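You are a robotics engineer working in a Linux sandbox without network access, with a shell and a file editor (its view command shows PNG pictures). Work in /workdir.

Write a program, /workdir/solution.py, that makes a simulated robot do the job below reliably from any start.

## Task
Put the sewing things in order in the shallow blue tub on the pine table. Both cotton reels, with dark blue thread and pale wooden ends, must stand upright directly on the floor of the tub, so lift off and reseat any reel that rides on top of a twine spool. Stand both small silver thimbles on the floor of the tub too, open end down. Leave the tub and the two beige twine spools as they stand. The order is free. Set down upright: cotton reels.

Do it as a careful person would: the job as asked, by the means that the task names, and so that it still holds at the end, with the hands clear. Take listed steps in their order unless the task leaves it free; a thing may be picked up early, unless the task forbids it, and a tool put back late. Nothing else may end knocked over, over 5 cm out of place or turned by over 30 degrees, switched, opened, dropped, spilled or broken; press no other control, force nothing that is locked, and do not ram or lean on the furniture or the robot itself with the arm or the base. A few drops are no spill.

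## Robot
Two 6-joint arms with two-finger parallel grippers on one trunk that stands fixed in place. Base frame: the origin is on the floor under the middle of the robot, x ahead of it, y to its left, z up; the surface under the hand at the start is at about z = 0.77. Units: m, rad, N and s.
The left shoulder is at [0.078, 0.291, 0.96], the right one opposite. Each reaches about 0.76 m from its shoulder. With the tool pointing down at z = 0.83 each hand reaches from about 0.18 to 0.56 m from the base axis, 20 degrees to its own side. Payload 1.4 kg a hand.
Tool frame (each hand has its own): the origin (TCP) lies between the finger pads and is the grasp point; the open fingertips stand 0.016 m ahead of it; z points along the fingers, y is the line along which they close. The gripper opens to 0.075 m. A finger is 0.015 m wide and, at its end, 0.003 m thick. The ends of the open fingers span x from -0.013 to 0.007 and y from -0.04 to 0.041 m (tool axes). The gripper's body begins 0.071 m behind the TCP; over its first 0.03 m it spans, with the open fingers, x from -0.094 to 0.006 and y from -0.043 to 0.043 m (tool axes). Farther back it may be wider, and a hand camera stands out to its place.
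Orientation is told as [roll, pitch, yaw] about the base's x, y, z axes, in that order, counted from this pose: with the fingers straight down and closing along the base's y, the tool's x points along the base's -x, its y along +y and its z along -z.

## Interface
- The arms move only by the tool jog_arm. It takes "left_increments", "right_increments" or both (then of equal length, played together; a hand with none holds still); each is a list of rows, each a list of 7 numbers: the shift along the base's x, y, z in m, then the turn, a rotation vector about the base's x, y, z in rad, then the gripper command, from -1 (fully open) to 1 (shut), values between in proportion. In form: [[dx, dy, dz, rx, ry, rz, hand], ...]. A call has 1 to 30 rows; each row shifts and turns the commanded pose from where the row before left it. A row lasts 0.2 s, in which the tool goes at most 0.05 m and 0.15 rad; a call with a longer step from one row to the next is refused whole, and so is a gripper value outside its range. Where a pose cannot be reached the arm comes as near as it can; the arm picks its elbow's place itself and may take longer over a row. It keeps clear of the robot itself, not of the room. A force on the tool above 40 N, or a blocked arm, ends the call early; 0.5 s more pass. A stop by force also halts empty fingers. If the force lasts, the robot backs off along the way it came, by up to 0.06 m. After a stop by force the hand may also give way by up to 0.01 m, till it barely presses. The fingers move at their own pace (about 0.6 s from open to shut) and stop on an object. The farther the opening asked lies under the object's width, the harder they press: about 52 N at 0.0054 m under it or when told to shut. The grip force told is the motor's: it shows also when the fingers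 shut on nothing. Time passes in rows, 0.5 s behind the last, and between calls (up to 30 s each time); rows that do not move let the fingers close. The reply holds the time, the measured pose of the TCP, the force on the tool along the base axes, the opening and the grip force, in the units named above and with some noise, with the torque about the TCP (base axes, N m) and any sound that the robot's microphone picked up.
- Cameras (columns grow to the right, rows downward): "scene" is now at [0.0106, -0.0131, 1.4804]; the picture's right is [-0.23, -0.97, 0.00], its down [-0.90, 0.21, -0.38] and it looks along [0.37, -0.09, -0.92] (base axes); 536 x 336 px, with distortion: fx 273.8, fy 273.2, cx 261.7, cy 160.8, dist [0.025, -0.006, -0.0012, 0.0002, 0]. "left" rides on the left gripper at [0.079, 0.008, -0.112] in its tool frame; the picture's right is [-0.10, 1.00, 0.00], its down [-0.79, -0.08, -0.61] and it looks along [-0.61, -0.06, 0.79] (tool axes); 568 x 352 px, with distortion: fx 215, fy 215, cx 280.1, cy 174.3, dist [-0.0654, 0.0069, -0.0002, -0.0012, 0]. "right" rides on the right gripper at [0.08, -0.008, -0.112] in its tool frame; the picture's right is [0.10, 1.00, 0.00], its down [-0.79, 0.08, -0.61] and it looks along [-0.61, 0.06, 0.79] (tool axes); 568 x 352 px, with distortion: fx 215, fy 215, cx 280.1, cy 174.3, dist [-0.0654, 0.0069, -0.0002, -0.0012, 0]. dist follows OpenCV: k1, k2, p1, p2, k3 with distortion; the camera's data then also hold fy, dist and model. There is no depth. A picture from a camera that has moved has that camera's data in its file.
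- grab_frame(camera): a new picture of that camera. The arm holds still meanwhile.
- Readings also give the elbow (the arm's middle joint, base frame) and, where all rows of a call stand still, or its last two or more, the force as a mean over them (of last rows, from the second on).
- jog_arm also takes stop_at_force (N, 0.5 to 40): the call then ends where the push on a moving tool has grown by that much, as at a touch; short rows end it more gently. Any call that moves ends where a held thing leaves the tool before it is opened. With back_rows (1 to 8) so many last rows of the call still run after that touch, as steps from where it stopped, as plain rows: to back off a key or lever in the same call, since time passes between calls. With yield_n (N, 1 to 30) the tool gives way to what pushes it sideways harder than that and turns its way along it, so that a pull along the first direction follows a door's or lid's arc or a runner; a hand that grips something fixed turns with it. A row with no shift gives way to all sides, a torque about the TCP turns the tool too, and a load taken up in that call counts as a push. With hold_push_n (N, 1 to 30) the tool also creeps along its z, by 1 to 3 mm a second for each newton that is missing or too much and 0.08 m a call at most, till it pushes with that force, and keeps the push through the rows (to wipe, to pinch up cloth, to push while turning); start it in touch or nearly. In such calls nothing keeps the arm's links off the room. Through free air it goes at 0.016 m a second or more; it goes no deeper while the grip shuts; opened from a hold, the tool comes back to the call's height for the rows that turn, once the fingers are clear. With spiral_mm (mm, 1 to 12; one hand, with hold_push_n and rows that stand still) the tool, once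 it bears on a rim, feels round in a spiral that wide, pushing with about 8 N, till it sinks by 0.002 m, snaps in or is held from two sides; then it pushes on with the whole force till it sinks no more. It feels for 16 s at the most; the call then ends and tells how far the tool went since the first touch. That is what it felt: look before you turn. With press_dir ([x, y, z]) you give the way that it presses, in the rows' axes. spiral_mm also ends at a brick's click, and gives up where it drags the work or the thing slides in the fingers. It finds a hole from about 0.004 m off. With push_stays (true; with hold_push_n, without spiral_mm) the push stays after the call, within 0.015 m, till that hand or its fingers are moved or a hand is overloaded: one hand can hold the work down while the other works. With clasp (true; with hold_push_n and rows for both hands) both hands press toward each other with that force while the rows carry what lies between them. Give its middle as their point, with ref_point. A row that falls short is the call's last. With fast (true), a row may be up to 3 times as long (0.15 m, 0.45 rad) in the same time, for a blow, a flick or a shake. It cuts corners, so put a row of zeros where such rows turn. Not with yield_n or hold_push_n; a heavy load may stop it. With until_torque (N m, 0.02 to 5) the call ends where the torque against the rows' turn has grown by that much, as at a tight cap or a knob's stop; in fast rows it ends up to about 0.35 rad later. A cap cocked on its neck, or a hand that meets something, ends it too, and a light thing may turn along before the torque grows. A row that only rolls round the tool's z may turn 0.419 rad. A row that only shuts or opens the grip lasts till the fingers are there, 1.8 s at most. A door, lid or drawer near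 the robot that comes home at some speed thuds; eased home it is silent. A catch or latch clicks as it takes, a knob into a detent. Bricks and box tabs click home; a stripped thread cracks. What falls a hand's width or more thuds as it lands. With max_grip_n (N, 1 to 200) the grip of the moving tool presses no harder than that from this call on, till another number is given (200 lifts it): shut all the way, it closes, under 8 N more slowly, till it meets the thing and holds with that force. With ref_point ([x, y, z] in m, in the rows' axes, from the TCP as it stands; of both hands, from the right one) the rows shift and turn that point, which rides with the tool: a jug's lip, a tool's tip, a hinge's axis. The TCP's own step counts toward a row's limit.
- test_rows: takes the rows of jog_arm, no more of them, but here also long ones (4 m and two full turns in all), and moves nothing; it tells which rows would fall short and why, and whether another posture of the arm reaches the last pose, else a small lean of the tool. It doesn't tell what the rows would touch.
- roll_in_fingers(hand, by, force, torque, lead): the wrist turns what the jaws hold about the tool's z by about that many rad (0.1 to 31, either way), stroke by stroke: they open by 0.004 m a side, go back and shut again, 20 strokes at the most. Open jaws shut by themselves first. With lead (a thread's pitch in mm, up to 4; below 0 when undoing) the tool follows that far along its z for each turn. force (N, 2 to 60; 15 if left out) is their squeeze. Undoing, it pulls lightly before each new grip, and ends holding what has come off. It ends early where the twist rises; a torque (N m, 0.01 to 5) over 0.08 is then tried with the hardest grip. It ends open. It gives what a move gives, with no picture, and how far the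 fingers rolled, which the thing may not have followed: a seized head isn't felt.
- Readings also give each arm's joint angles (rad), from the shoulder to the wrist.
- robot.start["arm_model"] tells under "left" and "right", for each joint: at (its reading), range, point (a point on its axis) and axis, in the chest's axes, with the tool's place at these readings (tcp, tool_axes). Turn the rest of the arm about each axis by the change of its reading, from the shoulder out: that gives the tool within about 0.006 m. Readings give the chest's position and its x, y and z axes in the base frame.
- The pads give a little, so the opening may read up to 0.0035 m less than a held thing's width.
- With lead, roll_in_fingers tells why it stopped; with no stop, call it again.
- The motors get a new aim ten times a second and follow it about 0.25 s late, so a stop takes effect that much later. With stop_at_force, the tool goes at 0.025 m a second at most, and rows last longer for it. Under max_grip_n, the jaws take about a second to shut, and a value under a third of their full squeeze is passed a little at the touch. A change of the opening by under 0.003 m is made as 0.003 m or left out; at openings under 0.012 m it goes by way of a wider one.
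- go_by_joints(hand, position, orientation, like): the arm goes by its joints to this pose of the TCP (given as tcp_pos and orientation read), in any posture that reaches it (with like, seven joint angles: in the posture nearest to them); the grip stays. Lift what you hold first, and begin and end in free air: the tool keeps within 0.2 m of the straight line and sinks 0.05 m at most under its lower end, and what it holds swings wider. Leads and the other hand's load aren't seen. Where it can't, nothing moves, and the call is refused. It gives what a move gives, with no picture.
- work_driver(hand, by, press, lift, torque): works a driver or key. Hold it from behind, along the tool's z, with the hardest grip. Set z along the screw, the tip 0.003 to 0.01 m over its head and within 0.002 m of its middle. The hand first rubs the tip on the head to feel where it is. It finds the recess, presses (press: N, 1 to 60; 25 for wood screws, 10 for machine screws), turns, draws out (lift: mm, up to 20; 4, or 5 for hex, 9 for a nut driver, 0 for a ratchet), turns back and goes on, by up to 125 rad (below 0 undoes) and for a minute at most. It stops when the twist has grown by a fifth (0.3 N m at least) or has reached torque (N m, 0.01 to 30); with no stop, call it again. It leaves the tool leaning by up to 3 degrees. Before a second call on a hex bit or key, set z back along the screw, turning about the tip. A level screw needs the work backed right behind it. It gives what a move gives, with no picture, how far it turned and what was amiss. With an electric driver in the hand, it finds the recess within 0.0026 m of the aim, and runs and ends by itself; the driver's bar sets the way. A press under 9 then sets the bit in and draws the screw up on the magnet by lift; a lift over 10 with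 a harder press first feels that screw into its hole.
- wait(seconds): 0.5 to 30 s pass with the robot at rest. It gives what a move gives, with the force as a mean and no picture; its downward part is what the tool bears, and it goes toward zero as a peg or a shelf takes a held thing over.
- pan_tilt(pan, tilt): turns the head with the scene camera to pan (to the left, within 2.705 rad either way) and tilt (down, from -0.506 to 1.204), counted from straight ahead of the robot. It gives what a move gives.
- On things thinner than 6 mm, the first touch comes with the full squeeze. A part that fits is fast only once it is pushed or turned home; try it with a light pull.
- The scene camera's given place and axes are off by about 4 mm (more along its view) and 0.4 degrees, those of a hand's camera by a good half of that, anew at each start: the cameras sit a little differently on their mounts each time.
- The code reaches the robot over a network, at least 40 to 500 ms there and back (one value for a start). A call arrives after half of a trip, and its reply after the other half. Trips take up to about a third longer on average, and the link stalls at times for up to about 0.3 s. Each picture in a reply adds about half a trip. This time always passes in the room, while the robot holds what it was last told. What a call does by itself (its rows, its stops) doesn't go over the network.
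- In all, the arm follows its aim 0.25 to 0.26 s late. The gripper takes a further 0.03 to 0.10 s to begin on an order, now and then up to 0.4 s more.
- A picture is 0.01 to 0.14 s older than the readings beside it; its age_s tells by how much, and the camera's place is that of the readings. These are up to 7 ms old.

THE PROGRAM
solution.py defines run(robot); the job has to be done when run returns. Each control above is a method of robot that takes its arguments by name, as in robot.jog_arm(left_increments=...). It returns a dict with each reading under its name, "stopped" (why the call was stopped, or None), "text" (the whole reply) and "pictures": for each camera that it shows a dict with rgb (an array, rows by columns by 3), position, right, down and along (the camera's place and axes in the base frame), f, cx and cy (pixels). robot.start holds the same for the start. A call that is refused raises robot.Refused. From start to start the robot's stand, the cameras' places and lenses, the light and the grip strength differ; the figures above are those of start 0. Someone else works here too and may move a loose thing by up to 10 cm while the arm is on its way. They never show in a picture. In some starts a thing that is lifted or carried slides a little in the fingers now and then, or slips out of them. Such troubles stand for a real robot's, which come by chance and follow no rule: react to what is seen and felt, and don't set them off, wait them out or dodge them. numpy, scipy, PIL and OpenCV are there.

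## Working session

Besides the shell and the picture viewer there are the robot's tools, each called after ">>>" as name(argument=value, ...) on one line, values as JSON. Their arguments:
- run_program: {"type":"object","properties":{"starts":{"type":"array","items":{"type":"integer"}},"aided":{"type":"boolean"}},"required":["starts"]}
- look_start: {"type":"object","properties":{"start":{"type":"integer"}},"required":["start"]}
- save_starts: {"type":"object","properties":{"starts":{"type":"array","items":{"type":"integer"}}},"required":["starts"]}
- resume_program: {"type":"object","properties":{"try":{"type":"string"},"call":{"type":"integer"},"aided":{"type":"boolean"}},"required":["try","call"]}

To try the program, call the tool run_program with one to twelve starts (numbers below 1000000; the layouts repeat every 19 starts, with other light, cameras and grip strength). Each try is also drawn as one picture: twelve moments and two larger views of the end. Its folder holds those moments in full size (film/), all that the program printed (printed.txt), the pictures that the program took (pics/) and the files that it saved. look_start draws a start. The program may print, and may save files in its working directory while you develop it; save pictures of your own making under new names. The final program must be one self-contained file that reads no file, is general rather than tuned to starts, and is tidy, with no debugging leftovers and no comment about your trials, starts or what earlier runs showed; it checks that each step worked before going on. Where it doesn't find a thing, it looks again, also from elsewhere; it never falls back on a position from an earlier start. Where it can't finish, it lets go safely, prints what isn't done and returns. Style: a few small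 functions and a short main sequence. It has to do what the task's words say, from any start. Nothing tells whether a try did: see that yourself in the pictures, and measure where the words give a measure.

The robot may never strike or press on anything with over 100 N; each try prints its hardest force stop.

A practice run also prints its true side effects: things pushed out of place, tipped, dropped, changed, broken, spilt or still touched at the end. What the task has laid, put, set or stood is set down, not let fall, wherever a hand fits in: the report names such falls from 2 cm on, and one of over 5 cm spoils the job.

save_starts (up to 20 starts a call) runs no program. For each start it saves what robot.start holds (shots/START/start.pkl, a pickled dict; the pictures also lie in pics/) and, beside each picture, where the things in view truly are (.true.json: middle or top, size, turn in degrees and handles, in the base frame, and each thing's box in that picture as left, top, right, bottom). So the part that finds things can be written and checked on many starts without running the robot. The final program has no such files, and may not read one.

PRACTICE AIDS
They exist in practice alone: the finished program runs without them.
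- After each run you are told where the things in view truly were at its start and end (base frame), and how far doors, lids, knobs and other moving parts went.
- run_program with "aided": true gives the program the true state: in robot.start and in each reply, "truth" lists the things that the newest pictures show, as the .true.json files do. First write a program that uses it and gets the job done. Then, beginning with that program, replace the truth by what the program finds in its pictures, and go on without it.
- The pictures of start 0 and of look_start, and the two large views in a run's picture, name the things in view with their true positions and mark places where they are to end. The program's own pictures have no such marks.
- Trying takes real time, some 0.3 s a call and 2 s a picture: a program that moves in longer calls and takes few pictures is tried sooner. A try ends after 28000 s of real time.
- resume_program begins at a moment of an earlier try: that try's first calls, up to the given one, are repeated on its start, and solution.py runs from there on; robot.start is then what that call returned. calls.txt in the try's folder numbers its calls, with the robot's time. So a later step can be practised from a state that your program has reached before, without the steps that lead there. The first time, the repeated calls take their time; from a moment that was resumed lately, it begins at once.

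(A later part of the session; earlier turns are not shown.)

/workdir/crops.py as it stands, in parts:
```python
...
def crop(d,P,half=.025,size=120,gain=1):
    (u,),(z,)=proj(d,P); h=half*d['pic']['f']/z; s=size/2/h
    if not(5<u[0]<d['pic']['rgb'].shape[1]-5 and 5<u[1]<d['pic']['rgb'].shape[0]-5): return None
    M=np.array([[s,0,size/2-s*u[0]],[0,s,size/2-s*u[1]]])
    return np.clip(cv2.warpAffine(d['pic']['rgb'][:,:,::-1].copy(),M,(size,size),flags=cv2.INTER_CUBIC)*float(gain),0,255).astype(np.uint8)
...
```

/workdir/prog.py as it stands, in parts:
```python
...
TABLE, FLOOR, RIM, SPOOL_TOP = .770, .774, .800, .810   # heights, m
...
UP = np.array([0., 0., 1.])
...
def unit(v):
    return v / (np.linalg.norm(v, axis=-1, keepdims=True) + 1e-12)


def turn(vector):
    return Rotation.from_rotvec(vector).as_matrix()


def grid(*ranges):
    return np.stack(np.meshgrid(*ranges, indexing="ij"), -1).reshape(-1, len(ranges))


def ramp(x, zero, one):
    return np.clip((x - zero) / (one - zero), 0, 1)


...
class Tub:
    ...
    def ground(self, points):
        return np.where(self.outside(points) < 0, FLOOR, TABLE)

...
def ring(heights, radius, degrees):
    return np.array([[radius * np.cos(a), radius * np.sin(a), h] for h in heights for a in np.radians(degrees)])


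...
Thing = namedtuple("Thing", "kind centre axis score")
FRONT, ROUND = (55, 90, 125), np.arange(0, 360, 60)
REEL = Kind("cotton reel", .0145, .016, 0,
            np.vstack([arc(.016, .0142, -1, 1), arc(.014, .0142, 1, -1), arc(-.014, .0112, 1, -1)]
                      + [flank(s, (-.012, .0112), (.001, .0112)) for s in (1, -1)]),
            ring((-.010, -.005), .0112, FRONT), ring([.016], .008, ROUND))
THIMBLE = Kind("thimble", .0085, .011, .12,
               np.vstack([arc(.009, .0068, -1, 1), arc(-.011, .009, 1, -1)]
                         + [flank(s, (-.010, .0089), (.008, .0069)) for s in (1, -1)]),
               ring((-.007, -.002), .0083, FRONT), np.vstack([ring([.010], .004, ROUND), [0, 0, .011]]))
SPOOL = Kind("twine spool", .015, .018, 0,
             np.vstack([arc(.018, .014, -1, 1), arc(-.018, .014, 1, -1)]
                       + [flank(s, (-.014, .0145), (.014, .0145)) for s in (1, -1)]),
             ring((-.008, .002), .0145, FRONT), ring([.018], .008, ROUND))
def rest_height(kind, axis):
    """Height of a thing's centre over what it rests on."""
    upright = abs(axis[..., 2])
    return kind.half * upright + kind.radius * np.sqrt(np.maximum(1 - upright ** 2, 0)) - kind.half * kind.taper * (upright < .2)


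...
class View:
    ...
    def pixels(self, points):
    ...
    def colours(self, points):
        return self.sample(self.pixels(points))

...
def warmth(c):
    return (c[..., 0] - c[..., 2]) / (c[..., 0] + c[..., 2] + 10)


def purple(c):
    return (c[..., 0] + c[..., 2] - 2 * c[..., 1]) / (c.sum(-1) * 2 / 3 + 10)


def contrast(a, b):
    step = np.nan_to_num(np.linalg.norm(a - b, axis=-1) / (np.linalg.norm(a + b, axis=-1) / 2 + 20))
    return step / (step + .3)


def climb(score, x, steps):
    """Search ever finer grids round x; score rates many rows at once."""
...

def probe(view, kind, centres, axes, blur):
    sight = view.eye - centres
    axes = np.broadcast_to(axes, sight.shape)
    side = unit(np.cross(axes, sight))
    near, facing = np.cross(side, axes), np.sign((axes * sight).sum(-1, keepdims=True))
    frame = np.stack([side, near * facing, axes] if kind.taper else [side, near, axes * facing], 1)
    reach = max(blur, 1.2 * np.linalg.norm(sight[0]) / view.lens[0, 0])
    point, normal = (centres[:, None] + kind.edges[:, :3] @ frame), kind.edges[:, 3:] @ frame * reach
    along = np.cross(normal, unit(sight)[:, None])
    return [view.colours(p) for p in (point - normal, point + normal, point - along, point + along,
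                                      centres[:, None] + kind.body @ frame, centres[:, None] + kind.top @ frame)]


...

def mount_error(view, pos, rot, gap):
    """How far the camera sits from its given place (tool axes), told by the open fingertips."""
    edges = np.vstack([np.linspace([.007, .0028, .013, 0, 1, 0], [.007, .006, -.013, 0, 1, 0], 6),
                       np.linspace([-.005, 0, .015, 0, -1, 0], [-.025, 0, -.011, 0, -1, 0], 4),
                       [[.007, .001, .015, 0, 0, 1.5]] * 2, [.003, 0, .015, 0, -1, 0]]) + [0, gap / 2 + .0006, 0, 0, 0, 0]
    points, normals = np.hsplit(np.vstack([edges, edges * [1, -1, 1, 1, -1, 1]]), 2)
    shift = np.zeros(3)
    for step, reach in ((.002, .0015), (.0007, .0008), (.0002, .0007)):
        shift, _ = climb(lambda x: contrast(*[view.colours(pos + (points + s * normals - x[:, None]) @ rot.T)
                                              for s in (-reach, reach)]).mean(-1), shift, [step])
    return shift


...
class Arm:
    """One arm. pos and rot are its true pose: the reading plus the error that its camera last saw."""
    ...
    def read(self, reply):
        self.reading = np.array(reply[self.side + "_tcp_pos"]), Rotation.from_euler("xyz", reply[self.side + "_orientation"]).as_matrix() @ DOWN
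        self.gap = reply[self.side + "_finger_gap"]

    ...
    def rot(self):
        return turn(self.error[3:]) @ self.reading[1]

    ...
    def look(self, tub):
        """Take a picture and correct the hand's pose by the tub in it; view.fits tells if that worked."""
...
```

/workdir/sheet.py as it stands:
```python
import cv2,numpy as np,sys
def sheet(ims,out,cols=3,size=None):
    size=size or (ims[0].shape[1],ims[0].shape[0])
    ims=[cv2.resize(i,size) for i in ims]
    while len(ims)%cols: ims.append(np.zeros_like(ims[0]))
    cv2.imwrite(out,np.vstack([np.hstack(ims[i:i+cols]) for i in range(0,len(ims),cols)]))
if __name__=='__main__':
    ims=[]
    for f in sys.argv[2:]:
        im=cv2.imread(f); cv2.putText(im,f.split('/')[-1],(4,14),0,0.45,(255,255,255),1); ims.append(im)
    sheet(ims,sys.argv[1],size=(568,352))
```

```bash
cd /workdir; python story.py runs/009_start5 62 112 j | cut -c1-200; python - <<'E'
import pickle
L=pickle.load(open('runs/009_start5/log.pkl','rb'))
for n,kw,r in L:
    if n=='jog_arm' and r['stopped']: print(r['text'][:700]); print(kw)
E
```

```text
62   jog r 95.2 (396,-200,802) [ 0.138 -0.979  0.215] elb 2.768 gap 0.0439 
63   jog r 97.3 (394,-202,881) [ 0.138 -0.964  0.216] elb 2.663 gap 0.0439 
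64   jog r 100.5 (283,-349,974) [ 0.096 -0.03   0.023] elb 1.855 gap 0.0748 
65   jog l 103.0 (340,149,878) [-0.045  0.061 -0.461] elb 1.677 gap 0.0371 
66   jog l 104.8 (343,147,831) [-0.045  0.051 -0.461] elb 1.761 gap 0.0371 
67    TRUTH [('cotton r', '(400,-208,785)', 90)]
67   look True (-3,4,2) [ 2.8  0.6 -2.5] true tcp (348,151,833)
67   refine fit thim up 0.32 (0,-1,0)
68   jog l 106.7 (336,146,812) [-0.039  0.07  -0.461] elb 1.799 gap 0.0371 
69   look True (-2,6,2) [ 2.7  0.6 -2.4] true tcp (341,151,813)
69   refine fit thim up 0.30 (0,0,0)
70   jog l 108.1 (335,146,800) [-0.038  0.068 -0.463] elb 1.819 gap 0.0371 
71   jog l 109.5 (335,145,788) [-0.038  0.068 -0.463] elb 1.829 gap 0.0371 
72   look True (-2,6,1) [ 2.5  0.6 -2.5] true tcp (341,150,789)
72   refine fit thim up 0.23 (-1,1,0)
73   jog l 112.0 (334,146,786) [-0.03   0.073 -0.461] elb 1.834 gap 0.0173 
73   held (-1,0,6) [ 0.102  0.    -0.995]
74   jog l 113.9 (332,148,847) [-0.03   0.091 -0.461] elb 1.744 gap 0.0173 
75   jog l 117.3 (312,182,851) [-0.031 -0.819 -0.161] elb 2.805 gap 0.0173 
76   jog l 118.4 (314,178,842) [-0.016 -0.747 -0.196] elb 2.747 gap 0.0173 
77   jog l 120.0 (314,178,842) [-0.017 -0.752 -0.194] elb 2.751 gap 0.0751 
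78   jog l 121.5 (311,180,880) [-0.014 -0.742 -0.195] elb 2.651 gap 0.0751 
79   jog l 124.4 (281,352,972) [-0.046 -0.017  0.047] elb 1.871 gap 0.0751 
80   jog r 126.8 (315,-161,876) [0.075 0.032 0.506] elb 1.854 gap 0.049 
81   jog r 128.5 (319,-160,832) [0.075 0.019 0.505] elb 1.936 gap 0.049 
82    TRUTH [('thimble', '(339,179,781)', 0)]
82   look True (-4,-8,3) [-5.   2.  -1.4] true tcp (322,-169,835)
82   refine fit reel up 0.19 (1,0,0)
83   jog r 130.3 (318,-160,815) [0.061 0.031 0.506] elb 1.955 gap 0.049 
84   look True (-2,-6,3) [-5.2  2.1 -1.6] true tcp (323,-167,818)
84   refine fit reel up 0.16 (2,4,0)
85   jog r 131.8 (316,-160,801) [0.063 0.031 0.511] elb 1.976 gap 0.049 
86   jog r 133.1 (316,-159,791) [0.059 0.024 0.512] elb 1.995 gap 0.049 
87   look True (-3,-3,2) [-5.5  1.9 -2. ] true tcp (321,-163,794)
87   refine fit reel up 0.18 (1,8,0)
88   jog r 136.0 (315,-160,789) [0.059 0.028 0.511] elb 2.002 gap 0.0269 
88   held (-2,0,5) [ 0.103 -0.    -0.995]
89   jog r 138.0 (312,-163,851) [0.059 0.045 0.509] elb 1.908 gap 0.0269 
90   jog r 141.3 (415,-9,849) [ 0.143 -0.944  0.124] elb 2.199 gap 0.0269 
91   jog r 143.1 (416,-8,825) [ 0.155 -0.953  0.115] elb 2.224 gap 0.0269 
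92    TRUTH [('cotton r', '(427,-19,812)', 58)]
92   look False (-3,-3,2) [-5.5  1.9 -2. ] true tcp (421,-11,828)
93   jog r 145.3 (419,-4,805) [ 0.175 -0.97   0.093] elb 2.232 gap 0.0269 
94   jog r 146.6 (418,-4,803) [ 0.167 -0.969  0.098] elb 2.232 gap 0.0439 
95   jog r 148.8 (416,-8,878) [ 0.148 -0.957  0.113] elb 2.168 gap 0.0439 
96   jog r 152.3 (282,-357,986) [ 0.097 -0.04   0.035] elb 1.812 gap 0.0748 
97   jog l 155.1 (435,146,876) [-0.038  0.063 -0.332] elb 1.1 gap 0.0391 
98   jog l 156.8 (436,146,828) [-0.039  0.059 -0.332] elb 1.216 gap 0.036 
99    TRUTH [('cotton r', '(425,-14,789)', 90), ('tablet t', '(407,-7,785)', 0), ('twine sp', '(439,-61,792)', 0), ('twine sp', '(375,-59,792)', 0)]
99   look True (-11,1,2) [ 2.8  0.9 -2.5] true tcp (433,146,830)
99   refine fit thim up 0.27 (-7,-3,0)
100   jog l 158.5 (436,147,811) [-0.039  0.073 -0.335] elb 1.222 gap 0.036 
101   look True (-10,0,3) [ 3.   0.8 -2.6] true tcp (433,146,814)
101   refine fit thim up 0.25 (-7,-4,0)
102   jog l 160.0 (437,147,800) [-0.038  0.066 -0.34 ] elb 1.237 gap 0.036 
103   jog l 161.3 (436,147,788) [-0.042  0.068 -0.345] elb 1.257 gap 0.036 
104   look True (-11,-1,2) [ 3.1  0.7 -2.5] true tcp (433,145,791)
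104   refine fit thim up 0.20 (-7,-5,0)
105   jog l 163.8 (435,148,786) [-0.045  0.073 -0.344] elb 1.258 gap 0.0177 
105   held (-2,0,7) [ 0.103  0.    -0.995]
106   jog l 165.8 (432,150,842) [-0.044  0.093 -0.342] elb 1.168 gap 0.0177 
107   jog l 166.9 (432,149,846) [-0.044  0.091 -0.34 ] elb 1.155 gap 0.0177 
108   jog l 170.3 (418,40,848) [-0.091 -0.918 -0.082] elb 2.231 gap 0.0177 
109   jog l 172.2 (418,39,815) [-0.1   -0.923 -0.075] elb 2.264 gap 0.0177 
110    TRUTH [('thimble', '(427,45,809)', 58)]
110   look True (-19,2,2) [ 3.   0.2 -2.3] true tcp (406,41,817)
111   jog l 174.3 (425,36,794) [-0.089 -0.921 -0.082] elb 2.234 gap 0.0177 
112   jog l 175.7 (425,35,794) [-0.091 -0.927 -0.083] elb 2.234 gap 0.0316 
```

```bash
cd /workdir; python story.py runs/009_start7 66 104 j | cut -c1-200
```

```text
66   jog l 118.1 (395,150,831) [-0.009  0.092 -0.361] elb 1.438 gap 0.0369 
67    TRUTH [('cotton r', '(446,-204,785)', 90), ('thimble', '(361,56,781)', 0)]
67   look True (0,0,3) [ 0.3 -0.4 -4. ] true tcp (398,150,834)
67   refine fit thim up 0.00 FALSE(381,141,781)
68   jog l 120.0 (396,151,830) [-0.01   0.09  -0.359] elb 1.443 gap 0.0749 
69   jog l 121.7 (394,152,878) [-0.009  0.11  -0.36 ] elb 1.326 gap 0.0749 
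70   jog l 124.6 (282,358,983) [-0.002  0.007  0.068] elb 1.806 gap 0.0749 
71   jog r 127.9 (375,-169,871) [-0.014  0.064  0.443] elb 1.553 gap 0.0478 
72   jog r 129.8 (377,-168,827) [-0.014  0.056  0.442] elb 1.639 gap 0.0478 
73   look True (-2,-5,1) [-0.4  0.6 -3.2] true tcp (378,-174,829)
73   refine fit reel up 0.15 (-1,-3,0)
74   jog r 131.7 (370,-169,815) [-0.009  0.091  0.452] elb 1.66 gap 0.0478 
75   look True (-1,-5,0) [-0.5  0.1 -3.2] true tcp (371,-175,815)
75   refine fit reel up 0.14 (0,-2,0)
76   jog r 133.6 (368,-166,805) [0.005 0.097 0.459] elb 1.663 gap 0.0478 
77   jog r 135.1 (368,-166,795) [0.005 0.096 0.459] elb 1.672 gap 0.0478 
78   look True (0,-4,-1) [-0.5  0.1 -3.1] true tcp (371,-170,794)
78   refine fit reel up 0.21 (-1,-1,0)
79   jog r 138.2 (367,-166,793) [0.012 0.098 0.461] elb 1.681 gap 0.0268 
79   held (0,0,6) [ 0.103  0.    -0.995]
80   jog r 140.3 (365,-168,854) [0.014 0.117 0.461] elb 1.581 gap 0.0268 
81   jog r 143.9 (467,-6,868) [ 0.025 -0.9    0.237] elb 1.922 gap 0.0268 
82   jog r 146.2 (469,-6,832) [ 0.03  -0.908  0.232] elb 1.962 gap 0.0268 
83    TRUTH [('cotton r', '(476,-9,826)', 57)]
83   look True (-2,-5,-3) [ 1.1  1.2 -1.8] true tcp (470,-11,830)
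84   jog r 148.7 (468,-8,801) [-0.04  -0.906  0.262] elb 1.967 gap 0.0268 
85   jog r 150.2 (468,-8,800) [-0.047 -0.906  0.267] elb 1.967 gap 0.0439 
86   jog r 152.6 (465,-11,882) [-0.059 -0.89   0.278] elb 1.881 gap 0.0439 
87   jog r 156.5 (282,-353,989) [-0.016 -0.019  0.026] elb 1.813 gap 0.0749 
88   jog l 160.3 (486,153,877) [-0.009 -0.101 -0.265] elb 1.014 gap 0.0361 
89   jog l 162.5 (488,151,830) [-0.01  -0.11  -0.265] elb 1.147 gap 0.0361 
90    TRUTH [('cotton r', '(468,-18,789)', 90)]
90   look True (-2,2,1) [ 0.4 -0.6 -3.5] true tcp (488,152,831)
90   refine fit thim up 0.28 (-1,0,0)
91   jog l 164.6 (485,151,810) [-0.008 -0.084 -0.271] elb 1.155 gap 0.0361 
92   look True (-2,2,2) [ 0.4 -0.6 -3.4] true tcp (485,152,812)
92   refine fit thim up 0.30 (-2,0,0)
93   jog l 166.5 (488,149,803) [-0.009 -0.096 -0.274] elb 1.162 gap 0.0361 
94   jog l 168.0 (486,149,788) [-0.009 -0.098 -0.274] elb 1.204 gap 0.0361 
95   look True (-3,1,1) [ 0.5 -0.5 -3. ] true tcp (486,150,789)
95   refine fit thim up 0.25 (-2,-1,0)
96   jog l 170.9 (485,150,786) [-0.007 -0.093 -0.279] elb 1.206 gap 0.0177 
96   held (-3,0,7) [-0.098  0.    -0.995]
97   jog l 173.0 (482,151,844) [-0.005 -0.073 -0.279] elb 1.08 gap 0.0177 
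98   jog l 176.6 (464,36,853) [-0.024 -1.092 -0.127] elb 2.185 gap 0.0177 
99   jog l 178.9 (464,34,817) [-0.033 -1.098 -0.121] elb 2.201 gap 0.0177 
100    TRUTH [('thimble', '(471,38,819)', 57)]
100   look False (-3,1,1) [ 0.5 -0.5 -3. ] true tcp (465,35,818)
101   jog l 181.3 (463,34,803) [ 0.004 -1.099 -0.167] elb 2.208 gap 0.0177 
102   jog l 182.9 (463,34,803) [ 0.004 -1.101 -0.168] elb 2.208 gap 0.0317 
103   jog l 185.2 (462,36,878) [ 0.023 -1.089 -0.189] elb 2.168 gap 0.0317 
104   jog l 189.0 (282,358,986) [-0.014  0.005  0.054] elb 1.794 gap 0.0749 
```

```bash
cd /workdir; cat > mkset2.py <<'E'
"""every hand picture of the given runs, with fitted camera (in the true tub's frame) and truth"""
import pickle,numpy as np,sys
import prog as P
class Rep:
    def __init__(s,start): s.start=start
    def grab_frame(s,camera): return s.cur
def load(run):
    L=pickle.load(open(run+'/log.pkl','rb')); rob=Rep(L[0][2]); arms={s:P.Arm(rob,s) for s in('left','right')}
    call=0;out=[];rnd=0;known={}
    for n,kw,r in L:
        if n not in('note','start'): call+=1
        if n=='jog_arm': arms['left' if 'left_increments' in kw else 'right'].read(r)
        if n!='grab_frame': continue
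        cam=kw['camera']
        for t in r['truth']:
            if 'tub' in t['name']: tub=P.Tub([*(t.get('top') or t['centre'])[:2],np.radians(t['yaw']-90)])
        if cam=='scene': rnd+=1; continue
        rob.cur=r; a=arms[cam]; v=a.look(tub)
        out.append(dict(run=run,call=call,round=rnd,cam=cam,pic=r['pictures'][cam],eye=v.eye,axes=v.axes,fits=v.fits,hidden=np.packbits(np.isnan(v.rgb[...,0])),tub=[*tub.mid[:2],np.arctan2(tub.rot[1,0],tub.rot[0,0])],
            truth=[t for t in r['truth'] if 'centre' in t and t['name'] in('cotton reel','thimble','twine spool')],gap=a.gap,pos=a.pos,rot=a.rot))
    return out
if __name__=='__main__':
    for run in sys.argv[1:]: pickle.dump(load(run),open(run+'/set.pkl','wb'))
E
python mkset2.py runs/009_start0 runs/009_start5 runs/009_start7 runs/008_start0 runs/008_start7
cat > t20.py <<'E'
import pickle,numpy as np
from crops import *
a=[];b=[];c=[]
for run in ['runs/009_start0','runs/009_start5','runs/009_start7']:
    for d in pickle.load(open(run+'/set.pkl','rb')):
        if d['round']<4: continue
        for t in d['truth']:
            im=crop(d,t['centre'],half=.03,size=130)
            if im is None: continue
            if t.get('tilt',0)>70: (a if t['name']=='thimble' else b).append(im)
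            elif t['name']=='thimble': c.append(im)
print(len(a),len(b),len(c),[t for t in d['truth']])
sheet(a+b[:48]+c,'view/a.png',cols=12)
E
python t20.py
```

```text
51 54 18 [{'name': 'cotton reel', 'centre': [0.446, -0.204, 0.785], 'size': [0.029, 0.029, 0.032], 'yaw': 106.0, 'tilt': 90, 'foot_top_z': [0.769, 0.8]}, {'name': 'cotton reel', 'centre': [0.468, -0.018, 0.789], 'size': [0.029, 0.029, 0.032], 'yaw': 104.0, 'tilt': 90, 'foot_top_z': [0.768, 0.809]}, {'name': 'thimble', 'centre': [0.361, 0.056, 0.781], 'size': [0.019, 0.019, 0.022], 'yaw': 90.0, 'tilt': 0, 'foot_top_z': [0.77, 0.792]}, {'name': 'thimble', 'centre': [0.458, 0.033, 0.782], 'size': [0.019, 0.019, 0.022], 'yaw': 82.0, 'tilt': 98, 'foot_top_z': [0.769, 0.795]}, {'name': 'twine spool', 'centre': [0.418, -0.062, 0.792], 'size': [0.03, 0.03, 0.036], 'yaw': 90.0, 'tilt': 0, 'foot_top_z': [0.774, 0.81]}, {'name': 'twine spool', 'centre': [0.482, -0.062, 0.792], 'size': [0.03, 0.03, 0.036], 'yaw': 90.0, 'tilt': 0, 'foot_top_z': [0.774, 0.81]}]
```

View /workdir/view/a.png

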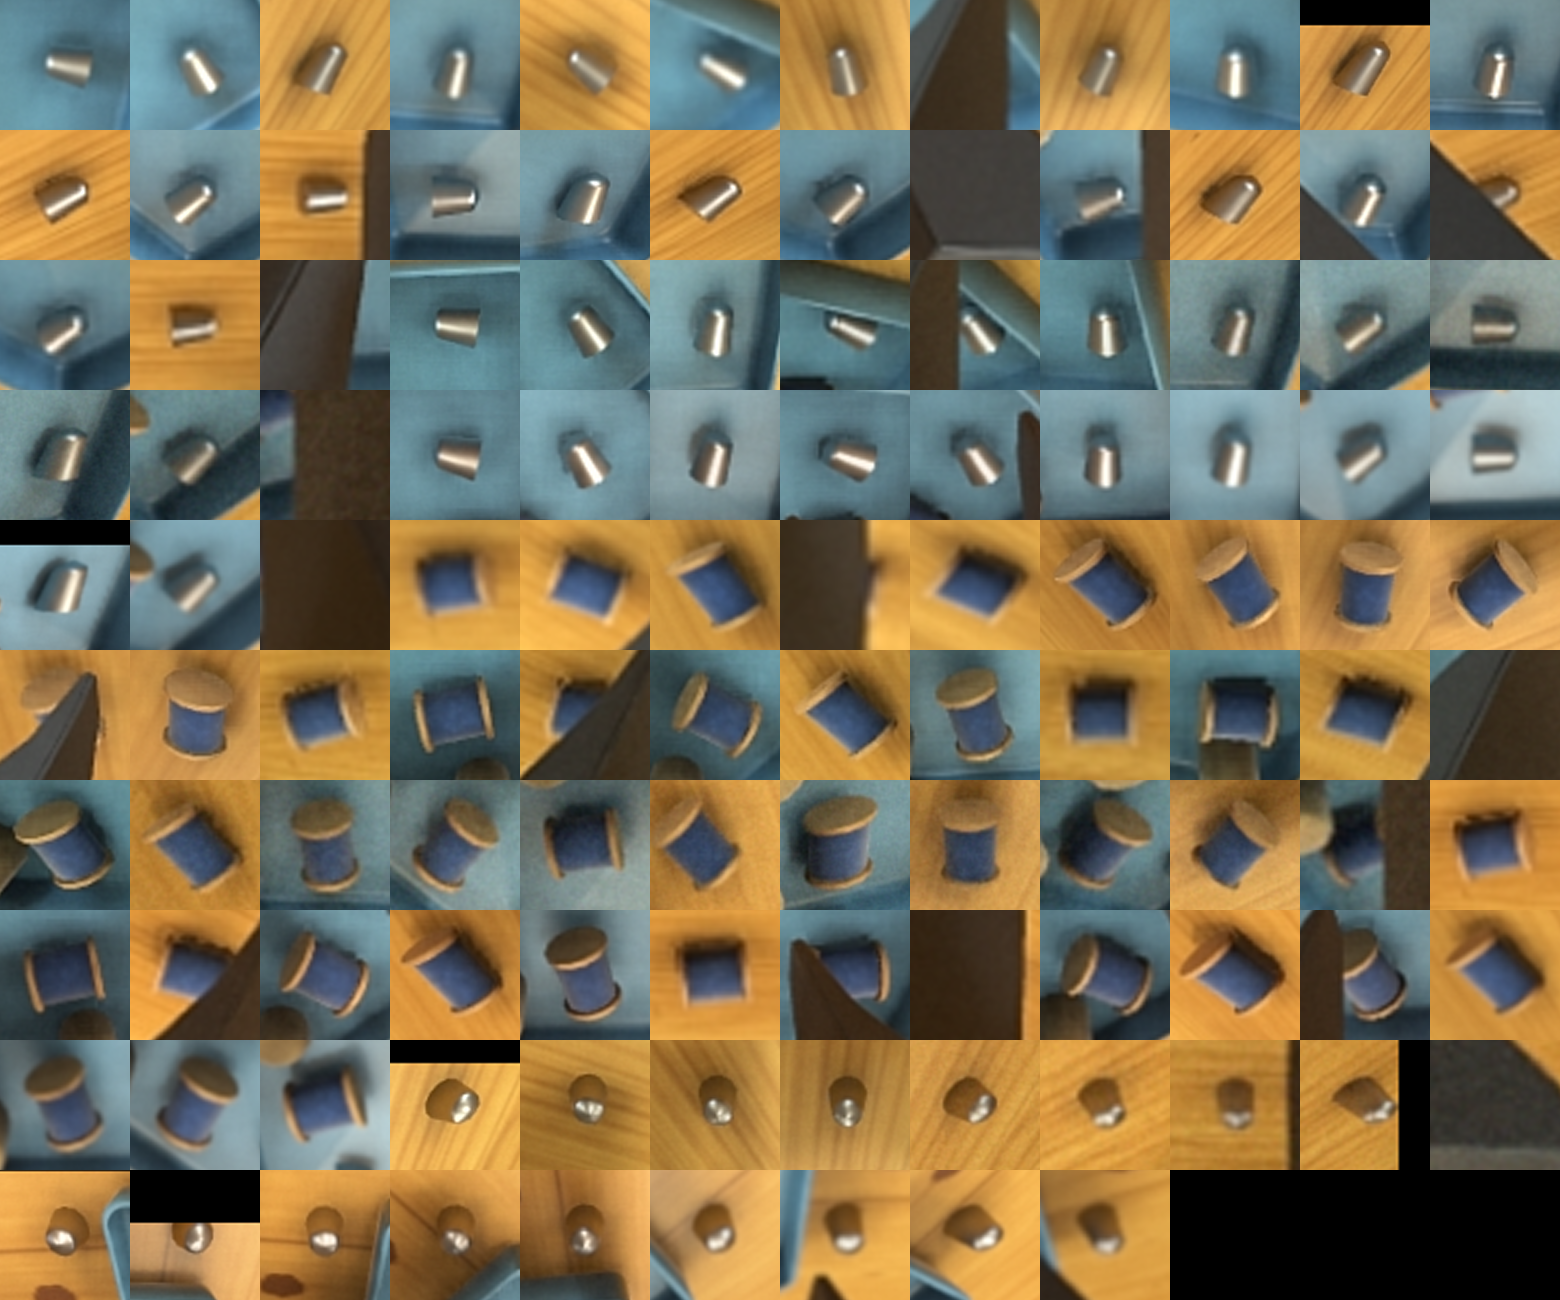

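```bash
cd /workdir; python - <<'E'
s=open('prog.py').read()
def rep(a,b):
    global s
    assert s.count(a)==1,(s.count(a),a)
    s=s.replace(a,b)
rep("ring((-.007, -.002), .0083, FRONT), np.vstack","ring((-.008, -.003, .002), .008, FRONT), np.vstack")
a=s.index("def probe("); b=s.index("def mount_error")
s=s[:a]+'''def colour_fit(kind, standing, body, top, beside):
    """From 0 to 1: how well the colours on a thing's side, on its end and beside it suit its kind."""
    around = warmth(np.median(beside, 1))[:, None]
    if kind is REEL:
        return [ramp(warmth(top).min(1), 0, .15), ramp(warmth(top).mean(1) - warmth(body).max(1), .05, .2),
                ramp(purple(body.mean(1)), -.05, 0)]
    if kind is SPOOL:
        return [ramp(warmth(top).min(1), 0, .15), ramp(warmth(body).min(1), -.05, .05), ramp((warmth(body) - around).mean(1), .05, .2)]
    # A thimble mirrors the ground, except where it faces up: on its cap or, lying, all along its side.
    rows = body.reshape(len(body), -1, len(FRONT), 3)
    bright = top.mean(1, keepdims=True) if standing else (rows ** 4).mean(2) ** .25
    dull = body.min(-1).mean(1, keepdims=True) if standing else .6 * beside.min(-1).mean(1, keepdims=True)
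    return [ramp(abs(warmth(bright) - around), .05, .15).min(1), ramp(abs(warmth(bright) - .1), .22, .12).min(1),
            ramp(bright.min(-1) / (dull + 5), 1.1, 1.5).min(1)]


def match(view, kind, centres, axes, blur):
    """How well the view shows a thing's colours and outline in each of these poses; NaN if hidden."""
    sight = view.eye - centres
    axes = np.broadcast_to(axes, sight.shape)
    side = unit(np.cross(axes, sight))
    near, facing = np.cross(side, axes), np.sign((axes * sight).sum(-1, keepdims=True))
    frame = np.stack([side, near * facing, axes] if kind.taper else [side, near, axes * facing], 1)
    beside = ring([-.006, .006], kind.radius + .005, (0, 180))
    body, top, beside = (view.colours(centres[:, None] + p @ frame) for p in (kind.body, kind.top, beside))
    score = np.prod(colour_fit(kind, abs(axes[0, 2]) > .7, body, top, np.nan_to_num(beside)), 0)
    some = score > 0
    if some.any():
        point = centres[some, None] + kind.edges[:, :3] @ frame[some]
        normal = kind.edges[:, 3:] @ frame[some] * max(blur, 1.2 * np.linalg.norm(sight[0]) / view.lens[0, 0])
        across, along = (contrast(view.colours(point - d), view.colours(point + d))
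                         for d in (normal, np.cross(normal, unit(sight[some])[:, None])))
        score[some] *= (across - along).clip(0).mean(1)
    return score


def rate(views, kind, centres, axes, blur=0):
    """The mean match over the views that show a pose; of several views, it takes at least two."""
    scores = np.array([match(view, kind, centres, axes, blur) for view in views])
    return np.nansum(scores, 0) / np.maximum(np.isfinite(scores).sum(0), min(len(views), 2))


def refine(views, thing, steps=(.0007, .0002)):
    """Shift a thing on its support, and turn it if it lies, to where it matches best."""
    lying = abs(thing.axis[2]) < .5

    def poses(x):
        return thing.centre + np.c_[x[:, :2], 0 * x[:, 0]], turn(np.outer(x[:, -1] * 100 * lying, UP)) @ thing.axis

    x, score = climb(lambda x: rate(views, thing.kind, *poses(x)), np.zeros(2 + lying), steps)
    return Thing(thing.kind, *(p[0] for p in poses(x[None])), score)


def rest_poses():
    """Every way in which a thing can rest: its kind, its axis and how far it is raised."""
    yield from [(SPOOL, UP, 0), (REEL, UP, 0), (REEL, UP, SPOOL_TOP - FLOOR), (THIMBLE, UP, 0), (THIMBLE, -UP, 0)]
    for kind, count in ((REEL, 9), (THIMBLE, 18)):
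        for angle in np.radians(20 * np.arange(count)):
            yield kind, unit(np.array([np.cos(angle), np.sin(angle), -kind.taper])), 0


def candidates(views, tub, middle, reach):
    """Poses within reach of a point in which the views may show a thing."""
    offsets = np.arange(-reach, reach, .0025)
    places = middle * [1, 1, 0] + grid(offsets, offsets, [0])
    outside = tub.outside(places)
    for kind, axis, raised in rest_poses():
        centres = places + np.outer(tub.ground(places) + raised + rest_height(kind, axis), UP)
        possible = (abs(outside) > kind.radius - .001) & ((outside < 0) | (kind is not SPOOL and not raised))
        if possible.any():
            scores = np.zeros(len(places))
            scores[possible] = rate(views, kind, centres[possible], axis, .002)
            peaks = (scores == maximum_filter(scores.reshape(len(offsets), -1), 7).ravel()) & (scores > .06)
            yield from (refine(views, Thing(kind, centre, axis, 0)) for centre in centres[peaks])


def find(views, tub, middle, reach):
    return distinct([t for t in candidates(views, tub, middle, reach) if t.score > .15])


def distinct(things):
    """Of things that claim the same place, keep the best match."""
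    kept = []
    for thing in sorted(things, key=lambda t: -t.score):
        if all(np.linalg.norm(thing.centre - k.centre) > .85 * (thing.kind.radius + k.kind.radius) for k in kept):
            kept.append(thing)
    return kept


'''+s[b:]
open('prog.py','w').write(s)
E
cat > ev.py <<'E'
import pickle,numpy as np,sys,time,itertools,warnings
import prog as P
np.set_printoptions(suppress=True,precision=3,linewidth=220)
def view(d):
    v=P.View(d['pic']); v.eye,v.axes=d['eye'],d['axes']; h=np.unpackbits(d['hidden'])[:v.rgb[...,0].size].reshape(v.rgb.shape[:2]); v.rgb[h>0]=np.nan; v.fits=d['fits']; return v
def pose(t): return 'up' if t.axis[2]>.9 else 'inv' if t.axis[2]<-.9 else 'lie'
def tpose(t): return 'up' if t.get('tilt',0)<30 else 'inv' if t['tilt']>150 else 'lie'
def target(d):
    a=d['rot']@P.unit(np.array([-.31,0,.95])); return d['eye']+a*(.785-d['eye'][2])/a[2]
def groups(run):
    S=[d for d in pickle.load(open(run+'/set.pkl','rb')) if d['gap']>.07]
    for r,g in itertools.groupby(S,lambda d:d['round']):
        g=list(g); tub=P.Tub(g[0]['tub']); truth={}
        for d in g:
            for t in d['truth']: truth[t['name'],tuple(np.round(t['centre'],3))]=t
        cl=[]
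        for d in g:
            p=target(d); p=tub.mid+[0,0,.785] if np.linalg.norm((p-tub.mid)[:2])<.045 else p
            for c in cl:
                if np.linalg.norm(c[0]-p)<.035: c[1].append(d); break
            else: cl.append((p,[d]))
        for p,ds in cl: yield r,tub,p,ds,list(truth.values())
def judge(C,truth,p,reach):
    out=[];used=set()
    for t in truth:
        c=np.array(t['centre'])
        if abs(c-p)[:2].max()>reach-.005: continue
        near=[k for k in C if np.linalg.norm(k.centre-c)<.85*(k.kind.radius+t['size'][0]/2)]
        good=[k for k in near if k.kind.name==t['name'] and pose(k)==tpose(t) and np.linalg.norm(k.centre-c)<.007]
        bad=[k for k in near if not(k.kind.name==t['name'] and pose(k)==tpose(t))]
        used|={id(k) for k in near}
        g=max(good,key=lambda k:k.score,default=None); b=max(bad,key=lambda k:k.score,default=None)
        out.append('%s-%s %.2f%s'%(t['name'].split()[-1][:4],tpose(t),g.score if g else 0,' (%s-%s %.2f)'%(b.kind.name.split()[-1][:4],pose(b),b.score) if b else ''))
    rest=P.distinct([k for k in C if id(k) not in used])[:2]
    return ' | '.join(out)+'  FALSE '+' '.join('%s-%s %.2f %s'%(k.kind.name.split()[-1][:4],pose(k),k.score,(k.centre*1000).astype(int)) for k in rest)
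if __name__=='__main__':
  for run in sys.argv[1:]:
    for r,tub,p,ds,truth in groups(run):
        if len(ds)<2: continue
        big=np.linalg.norm((p-tub.mid)[:2])<.01; reach=.11 if big else .05
        t0=time.time(); C=list(P.candidates([view(d) for d in ds],tub,p,reach))
        print(run[-8:],r,len(ds),sum(d['fits'] for d in ds),'%.0fs'%(time.time()-t0),judge(C,truth,p,reach),flush=True)
E
python ev.py runs/009_start0 runs/009_start5 runs/009_start7
```

```text
9_start0 2 4 4 2s reel-up 0.26 | spoo-up 0.00 (thim-lie 0.12) | spoo-up 0.36 (thim-lie 0.07)  FALSE thim-lie 0.12 [423 -36 782] thim-lie 0.11 [526 -20 778]
9_start0 3 6 6 2s reel-up 0.29 | spoo-up 0.00 (thim-lie 0.09) | spoo-up 0.29  FALSE thim-lie 0.08 [525 -24 778] thim-up 0.08 [507 131 781]
9_start0 3 3 3 0s thim-up 0.27 (thim-lie 0.17)  FALSE 
9_start0 3 3 3 0s thim-up 0.28 (thim-lie 0.16)  FALSE 
9_start0 3 3 3 0s reel-up 0.16 (thim-lie 0.08)  FALSE 
9_start0 4 6 6 3s thim-lie 0.21 (thim-up 0.11) | spoo-up 0.28 | spoo-up 0.30  FALSE reel-lie 0.18 [349 -60 784] thim-lie 0.09 [408 -48 778]
9_start0 4 3 3 0s thim-lie 0.22 (thim-up 0.13)  FALSE 
9_start0 4 3 2 0s reel-lie 0.28 (thim-lie 0.10)  FALSE 
9_start0 4 3 3 0s reel-up 0.17 (thim-lie 0.09)  FALSE 
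9_start5 2 4 4 2s reel-up 0.27 | spoo-up 0.00 (thim-lie 0.11) | spoo-up 0.40 (thim-lie 0.06)  FALSE thim-lie 0.13 [475 -72 778] thim-lie 0.11 [ 354 -106  778]
9_start5 3 6 6 2s reel-up 0.26 | spoo-up 0.32 | spoo-up 0.00 (thim-lie 0.07)  FALSE thim-lie 0.08 [473 -71 778] thim-inv 0.08 [454 -82 785]
9_start5 3 3 3 0s thim-up 0.29 (thim-lie 0.17)  FALSE 
9_start5 3 3 3 0s thim-up 0.30 (thim-lie 0.16)  FALSE 
9_start5 3 3 3 0s reel-up 0.09 (thim-up 0.06)  FALSE 
9_start5 4 6 6 3s reel-lie 0.21 (thim-lie 0.09) | thim-lie 0.21 (thim-up 0.11) | spoo-up 0.31 (thim-up 0.06) | spoo-up 0.29  FALSE thim-lie 0.10 [456 -14 782] thim-lie 0.09 [ 361 -103  778]
9_start5 4 3 3 0s thim-up 0.27 (thim-lie 0.16)  FALSE 
9_start5 4 3 3 0s reel-lie 0.19 (thim-lie 0.06)  FALSE 
9_start7 2 4 4 2s reel-up 0.25 | spoo-up 0.00 (thim-lie 0.10) | spoo-up 0.39  FALSE thim-lie 0.15 [405  84 778] thim-lie 0.14 [525 -35 778]
9_start7 3 6 6 2s reel-up 0.23 | spoo-up 0.33 | spoo-up 0.00 (reel-up 0.06)  FALSE thim-lie 0.08 [ 510 -107  778] thim-inv 0.07 [504 -82 785]
9_start7 3 3 3 0s thim-up 0.31 (thim-lie 0.17)  FALSE 
9_start7 3 3 3 0s thim-up 0.31 (thim-lie 0.11)  FALSE 
9_start7 3 3 3 0s reel-up 0.07  FALSE 
9_start7 4 6 6 3s reel-lie 0.22 (thim-up 0.11) | thim-up 0.26 (thim-lie 0.09) | thim-lie 0.19 (thim-up 0.13) | spoo-up 0.35 | spoo-up 0.27  FALSE thim-lie 0.11 [495 -20 782] thim-lie 0.07 [ 402 -104  778]
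9_start7 4 3 3 0s thim-up 0.26 (thim-lie 0.12)  FALSE 
9_start7 4 3 3 0s reel-lie 0.29 (thim-lie 0.11)  FALSE 
```

```bash
cd /workdir; python mkset2.py runs/006_start0 runs/007_start{1,2,3,4,5,6,7,8,9,10,11} ; cat > ft.py <<'E'
"""raw probe colours at true poses"""
import pickle,numpy as np,sys,glob,collections
import prog as P
from ev import *
K={k.name:k for k in(P.REEL,P.THIMBLE,P.SPOOL)}
rec=[]
orig=P.colour_fit
def only_outline(kind,standing,body,top,beside): return [np.where(np.isfinite(body).all((1,2))&np.isfinite(top).all((1,2)),1.,np.nan)]
for f in sorted(glob.glob('runs/*/set.pkl')):
    S=pickle.load(open(f,'rb'))
    if '007' in f or '006' in f: S=[d for d in S if d['gap']>.03][::2]
    if '008' in f: S=S[::3]
    for d in S:
        if not d['fits']: continue
        v=view(d); tub=P.Tub(d['tub'])
        for t in d['truth']:
            c=np.array(t['centre']); k=K[t['name']]; dist=np.linalg.norm(c-v.eye); u=v.pixels(c)
            if dist>.34 or not(60<u[0]<508 and 15<u[1]<260) or (d['gap']<.03 and np.linalg.norm(c-d['pos'])<.03): continue
            if k is P.SPOOL and any(x['centre'][2]>.82 and np.linalg.norm(np.array(x['centre'])-c)<.04 for x in d['truth']): continue
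            P.colour_fit=only_outline
            axes=[P.UP] if tpose(t)=='up' else [P.unit(np.array([np.cos(a),np.sin(a),-k.taper])) for a in np.radians(t['yaw']+np.arange(4)*90)]
            best=max((P.refine([v],P.Thing(k,c,a,0),(.0007,)) for a in axes),key=lambda x:x.score)
            got=[]
            def grab(*a): got.append(a); return only_outline(*a)
            P.colour_fit=grab; s=P.match(v,k,best.centre[None],best.axis,0)[0]
            if np.isfinite(s): rec.append(dict(cls=(k.name.split()[-1],tpose(t),'tub' if tub.outside(c)<0 else 'table'),outline=s,body=got[0][2][0],top=got[0][3][0],beside=got[0][4][0],run=d['run'],call=d['call'],dist=dist,centre=best.centre,axis=best.axis,steep=(v.eye-c)[2]/dist))
pickle.dump(rec,open('rec.pkl','wb')); print(collections.Counter(r['cls'] for r in rec))
E
time python ft.py
cat > ft2.py <<'E'
import pickle,numpy as np,collections
from prog import *
np.set_printoptions(suppress=True,precision=2,linewidth=220)
R=pickle.load(open('rec.pkl','rb')); G=collections.defaultdict(list)
for r in R: G[r['cls']].append(r)
pc=lambda x:np.percentile(x,[3,15,50,85,97])
for c in sorted(G):
    g=G[c]; b,t,s=(np.array([r[k] for r in g]) for k in('body','top','beside')); a=np.median(s,1)
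    print(c,len(g),'outline',pc([r['outline'] for r in g]))
    if c[0]!='thimble':
        print('   topmin',pc(warmth(t).min(1)),'top-bodymax',pc(warmth(t).mean(1)-warmth(b).max(1)),'purple',pc(purple(b.mean(1))),'bodywarm',pc(warmth(b.mean(1))),'\n   purple-around',pc(purple(b.mean(1))-purple(a)),'body/around',pc(b.mean((1,2))/a.mean(1)),'body/top',pc(b.mean((1,2))/t.mean((1,2))))
    else:
        rows=b.reshape(len(b),-1,3,3); st=(rows**4).mean(2)**.25; cap=t.mean(1)
        print('   capwarm',pc(warmth(cap)),'d',pc(warmth(cap)-warmth(a)),'cap/body',pc(cap.min(-1)/(b.min(-1).mean(1)+5)),'cap/around',pc(cap.min(-1)/(a.min(-1)+5)))
        print('   sidewarm',pc(warmth(st.mean(1))),'dmin',pc(abs(warmth(st)-warmth(a)[:,None]).min(1)),'side/around',pc(st.min(-1).min(1)/(a.min(-1)+5)),'lum body/around',pc(b.mean((1,2))/a.mean(1)))
E
python ft2.py
```

```text
Counter({('spool', 'up', 'tub'): 366, ('reel', 'up', 'tub'): 298, ('thimble', 'up', 'table'): 252, ('thimble', 'up', 'tub'): 68, ('reel', 'up', 'table'): 55, ('thimble', 'lie', 'tub'): 25, ('reel', 'lie', 'tub'): 25, ('reel', 'lie', 'table'): 14, ('thimble', 'lie', 'table'): 5})
('reel', 'lie', 'table') 14 outline [0.25 0.26 0.28 0.31 0.32]
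   topmin [0.35 0.36 0.46 0.49 0.5 ] top-bodymax [0.47 0.52 0.62 0.7  0.73] purple [0.06 0.06 0.08 0.08 0.09] bodywarm [-0.27 -0.25 -0.22 -0.16 -0.16] 
   purple-around [0.11 0.12 0.13 0.15 0.17] body/around [0.53 0.59 0.65 0.71 0.75] body/top [0.58 0.69 0.8  0.9  0.98]
('reel', 'lie', 'tub') 25 outline [0.17 0.22 0.24 0.28 0.3 ]
   topmin [-0.17  0.06  0.2   0.26  0.27] top-bodymax [-0.04  0.2   0.27  0.37  0.39] purple [-0.    0.04  0.05  0.08  0.09] bodywarm [-0.26 -0.23 -0.17 -0.11 -0.01] 
   purple-around [0.03 0.13 0.14 0.16 0.19] body/around [0.47 0.58 0.77 1.15 1.24] body/top [0.54 0.57 0.9  1.32 1.64]
('reel', 'up', 'table') 55 outline [0.12 0.18 0.25 0.33 0.37]
   topmin [0.27 0.3  0.34 0.37 0.39] top-bodymax [-0.08  0.08  0.19  0.3   0.37] purple [0.   0.01 0.03 0.06 0.08] bodywarm [-0.1  -0.07  0.06  0.16  0.29] 
   purple-around [0.05 0.06 0.08 0.11 0.14] body/around [0.3  0.36 0.48 0.62 0.88] body/top [0.3  0.34 0.42 0.56 0.67]
('reel', 'up', 'tub') 298 outline [0.22 0.28 0.34 0.4  0.43]
   topmin [0.19 0.25 0.33 0.36 0.4 ] top-bodymax [0.21 0.29 0.39 0.53 0.58] purple [0.   0.02 0.06 0.08 0.11] bodywarm [-0.32 -0.27 -0.14 -0.04  0.05] 
   purple-around [0.05 0.11 0.13 0.17 0.19] body/around [0.33 0.42 0.6  1.02  nan] body/top [0.19 0.22 0.31 0.56 0.75]
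('spool', 'up', 'tub') 366 outline [0.1  0.23 0.31 0.37 0.41]
   topmin [0.14 0.19 0.25 0.3  0.33] top-bodymax [-0.14 -0.06  0.03  0.12  0.18] purple [-0.11 -0.1  -0.07 -0.05 -0.03] bodywarm [0.   0.12 0.2  0.25 0.31] 
   purple-around [-0.03 -0.01  0.01  0.03  0.1 ] body/around [0.27 0.39 0.67 1.04 1.47] body/top [0.23 0.28 0.36 0.48 0.66]
('thimble', 'lie', 'table') 5 outline [0.2  0.21 0.24 0.26 0.28]
   capwarm [0.34 0.35 0.38 0.41 0.42] d [-0.11 -0.1  -0.07 -0.05 -0.05] cap/body [0.45 0.48 0.56 0.58 0.59] cap/around [0.7  0.71 0.78 0.85 0.91]
   sidewarm [0.11 0.12 0.13 0.15 0.16] dmin [0.27 0.3  0.33 0.33 0.34] side/around [1.39 1.49 1.6  1.66 1.72] lum body/around [0.9  0.9  0.93 1.01 1.02]
('thimble', 'lie', 'tub') 25 outline [0.2  0.22 0.25 0.28 0.3 ]
   capwarm [-0.17 -0.14 -0.1   0.01  0.05] d [-0.    0.02  0.05  0.13  0.18] cap/body [0.52 0.56 0.67 1.2  1.55] cap/around [0.68 0.72 0.91 1.04 1.22]
   sidewarm [-0.03  0.01  0.05  0.08  0.09] dmin [0.02 0.04 0.17 0.25 0.29] side/around [0.47 0.67 1.31 1.71 1.98] lum body/around [0.66 0.83 1.08 1.25 1.35]
('thimble', 'up', 'table') 252 outline [0.19 0.28 0.32 0.36 0.37]
   capwarm [0.09 0.11 0.15 0.23 0.27] d [-0.4  -0.33 -0.29 -0.24 -0.15] cap/body [1.4  2.08 2.77 3.59 4.11] cap/around [1.32 1.47 1.62 1.96 2.74]
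   sidewarm [0.17 0.33 0.46 0.56 0.59] dmin [0.   0.01 0.06 0.14 0.26] side/around [0.29 0.33 0.47 0.72 1.25] lum body/around [0.5  0.52 0.58 0.73 1.15]
('thimble', 'up', 'tub') 68 outline [0.09 0.16 0.21 0.26 0.3 ]
   capwarm [-0.04  0.02  0.05  0.09  0.1 ] d [0.13 0.22 0.26 0.29 0.3 ] cap/body [1.32 1.64 2.39 2.71 2.99] cap/around [1.23 1.5  1.82 1.9  2.18]
   sidewarm [-0.23 -0.21 -0.19 -0.15 -0.12] dmin [0.   0.   0.02 0.04 0.09] side/around [0.45 0.56 0.66 0.84 0.91] lum body/around [0.6  0.67 0.75 0.89 1.02]
real	0m3.423s
user	0m3.509s
sys	0m0.087s
/workdir/ft2.py:11: RuntimeWarning: divide by zero encountered in divide
  print('   topmin',pc(warmth(t).min(1)),'top-bodymax',pc(warmth(t).mean(1)-warmth(b).max(1)),'purple',pc(purple(b.mean(1))),'bodywarm',pc(warmth(b.mean(1))),'\n   purple-around',pc(purple(b.mean(1))-purple(a)),'body/around',pc(b.mean((1,2))/a.mean(1)),'body/top',pc(b.mean((1,2))/t.mean((1,2))))
numpy/lib/_function_base_impl.py:4671: RuntimeWarning: invalid value encountered in subtract
  diff_b_a = subtract(b, a)
/workdir/ft2.py:15: RuntimeWarning: divide by zero encountered in divide
  print('   sidewarm',pc(warmth(st.mean(1))),'dmin',pc(abs(warmth(st)-warmth(a)[:,None]).min(1)),'side/around',pc(st.min(-1).min(1)/(a.min(-1)+5)),'lum body/around',pc(b.mean((1,2))/a.mean(1)))
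```

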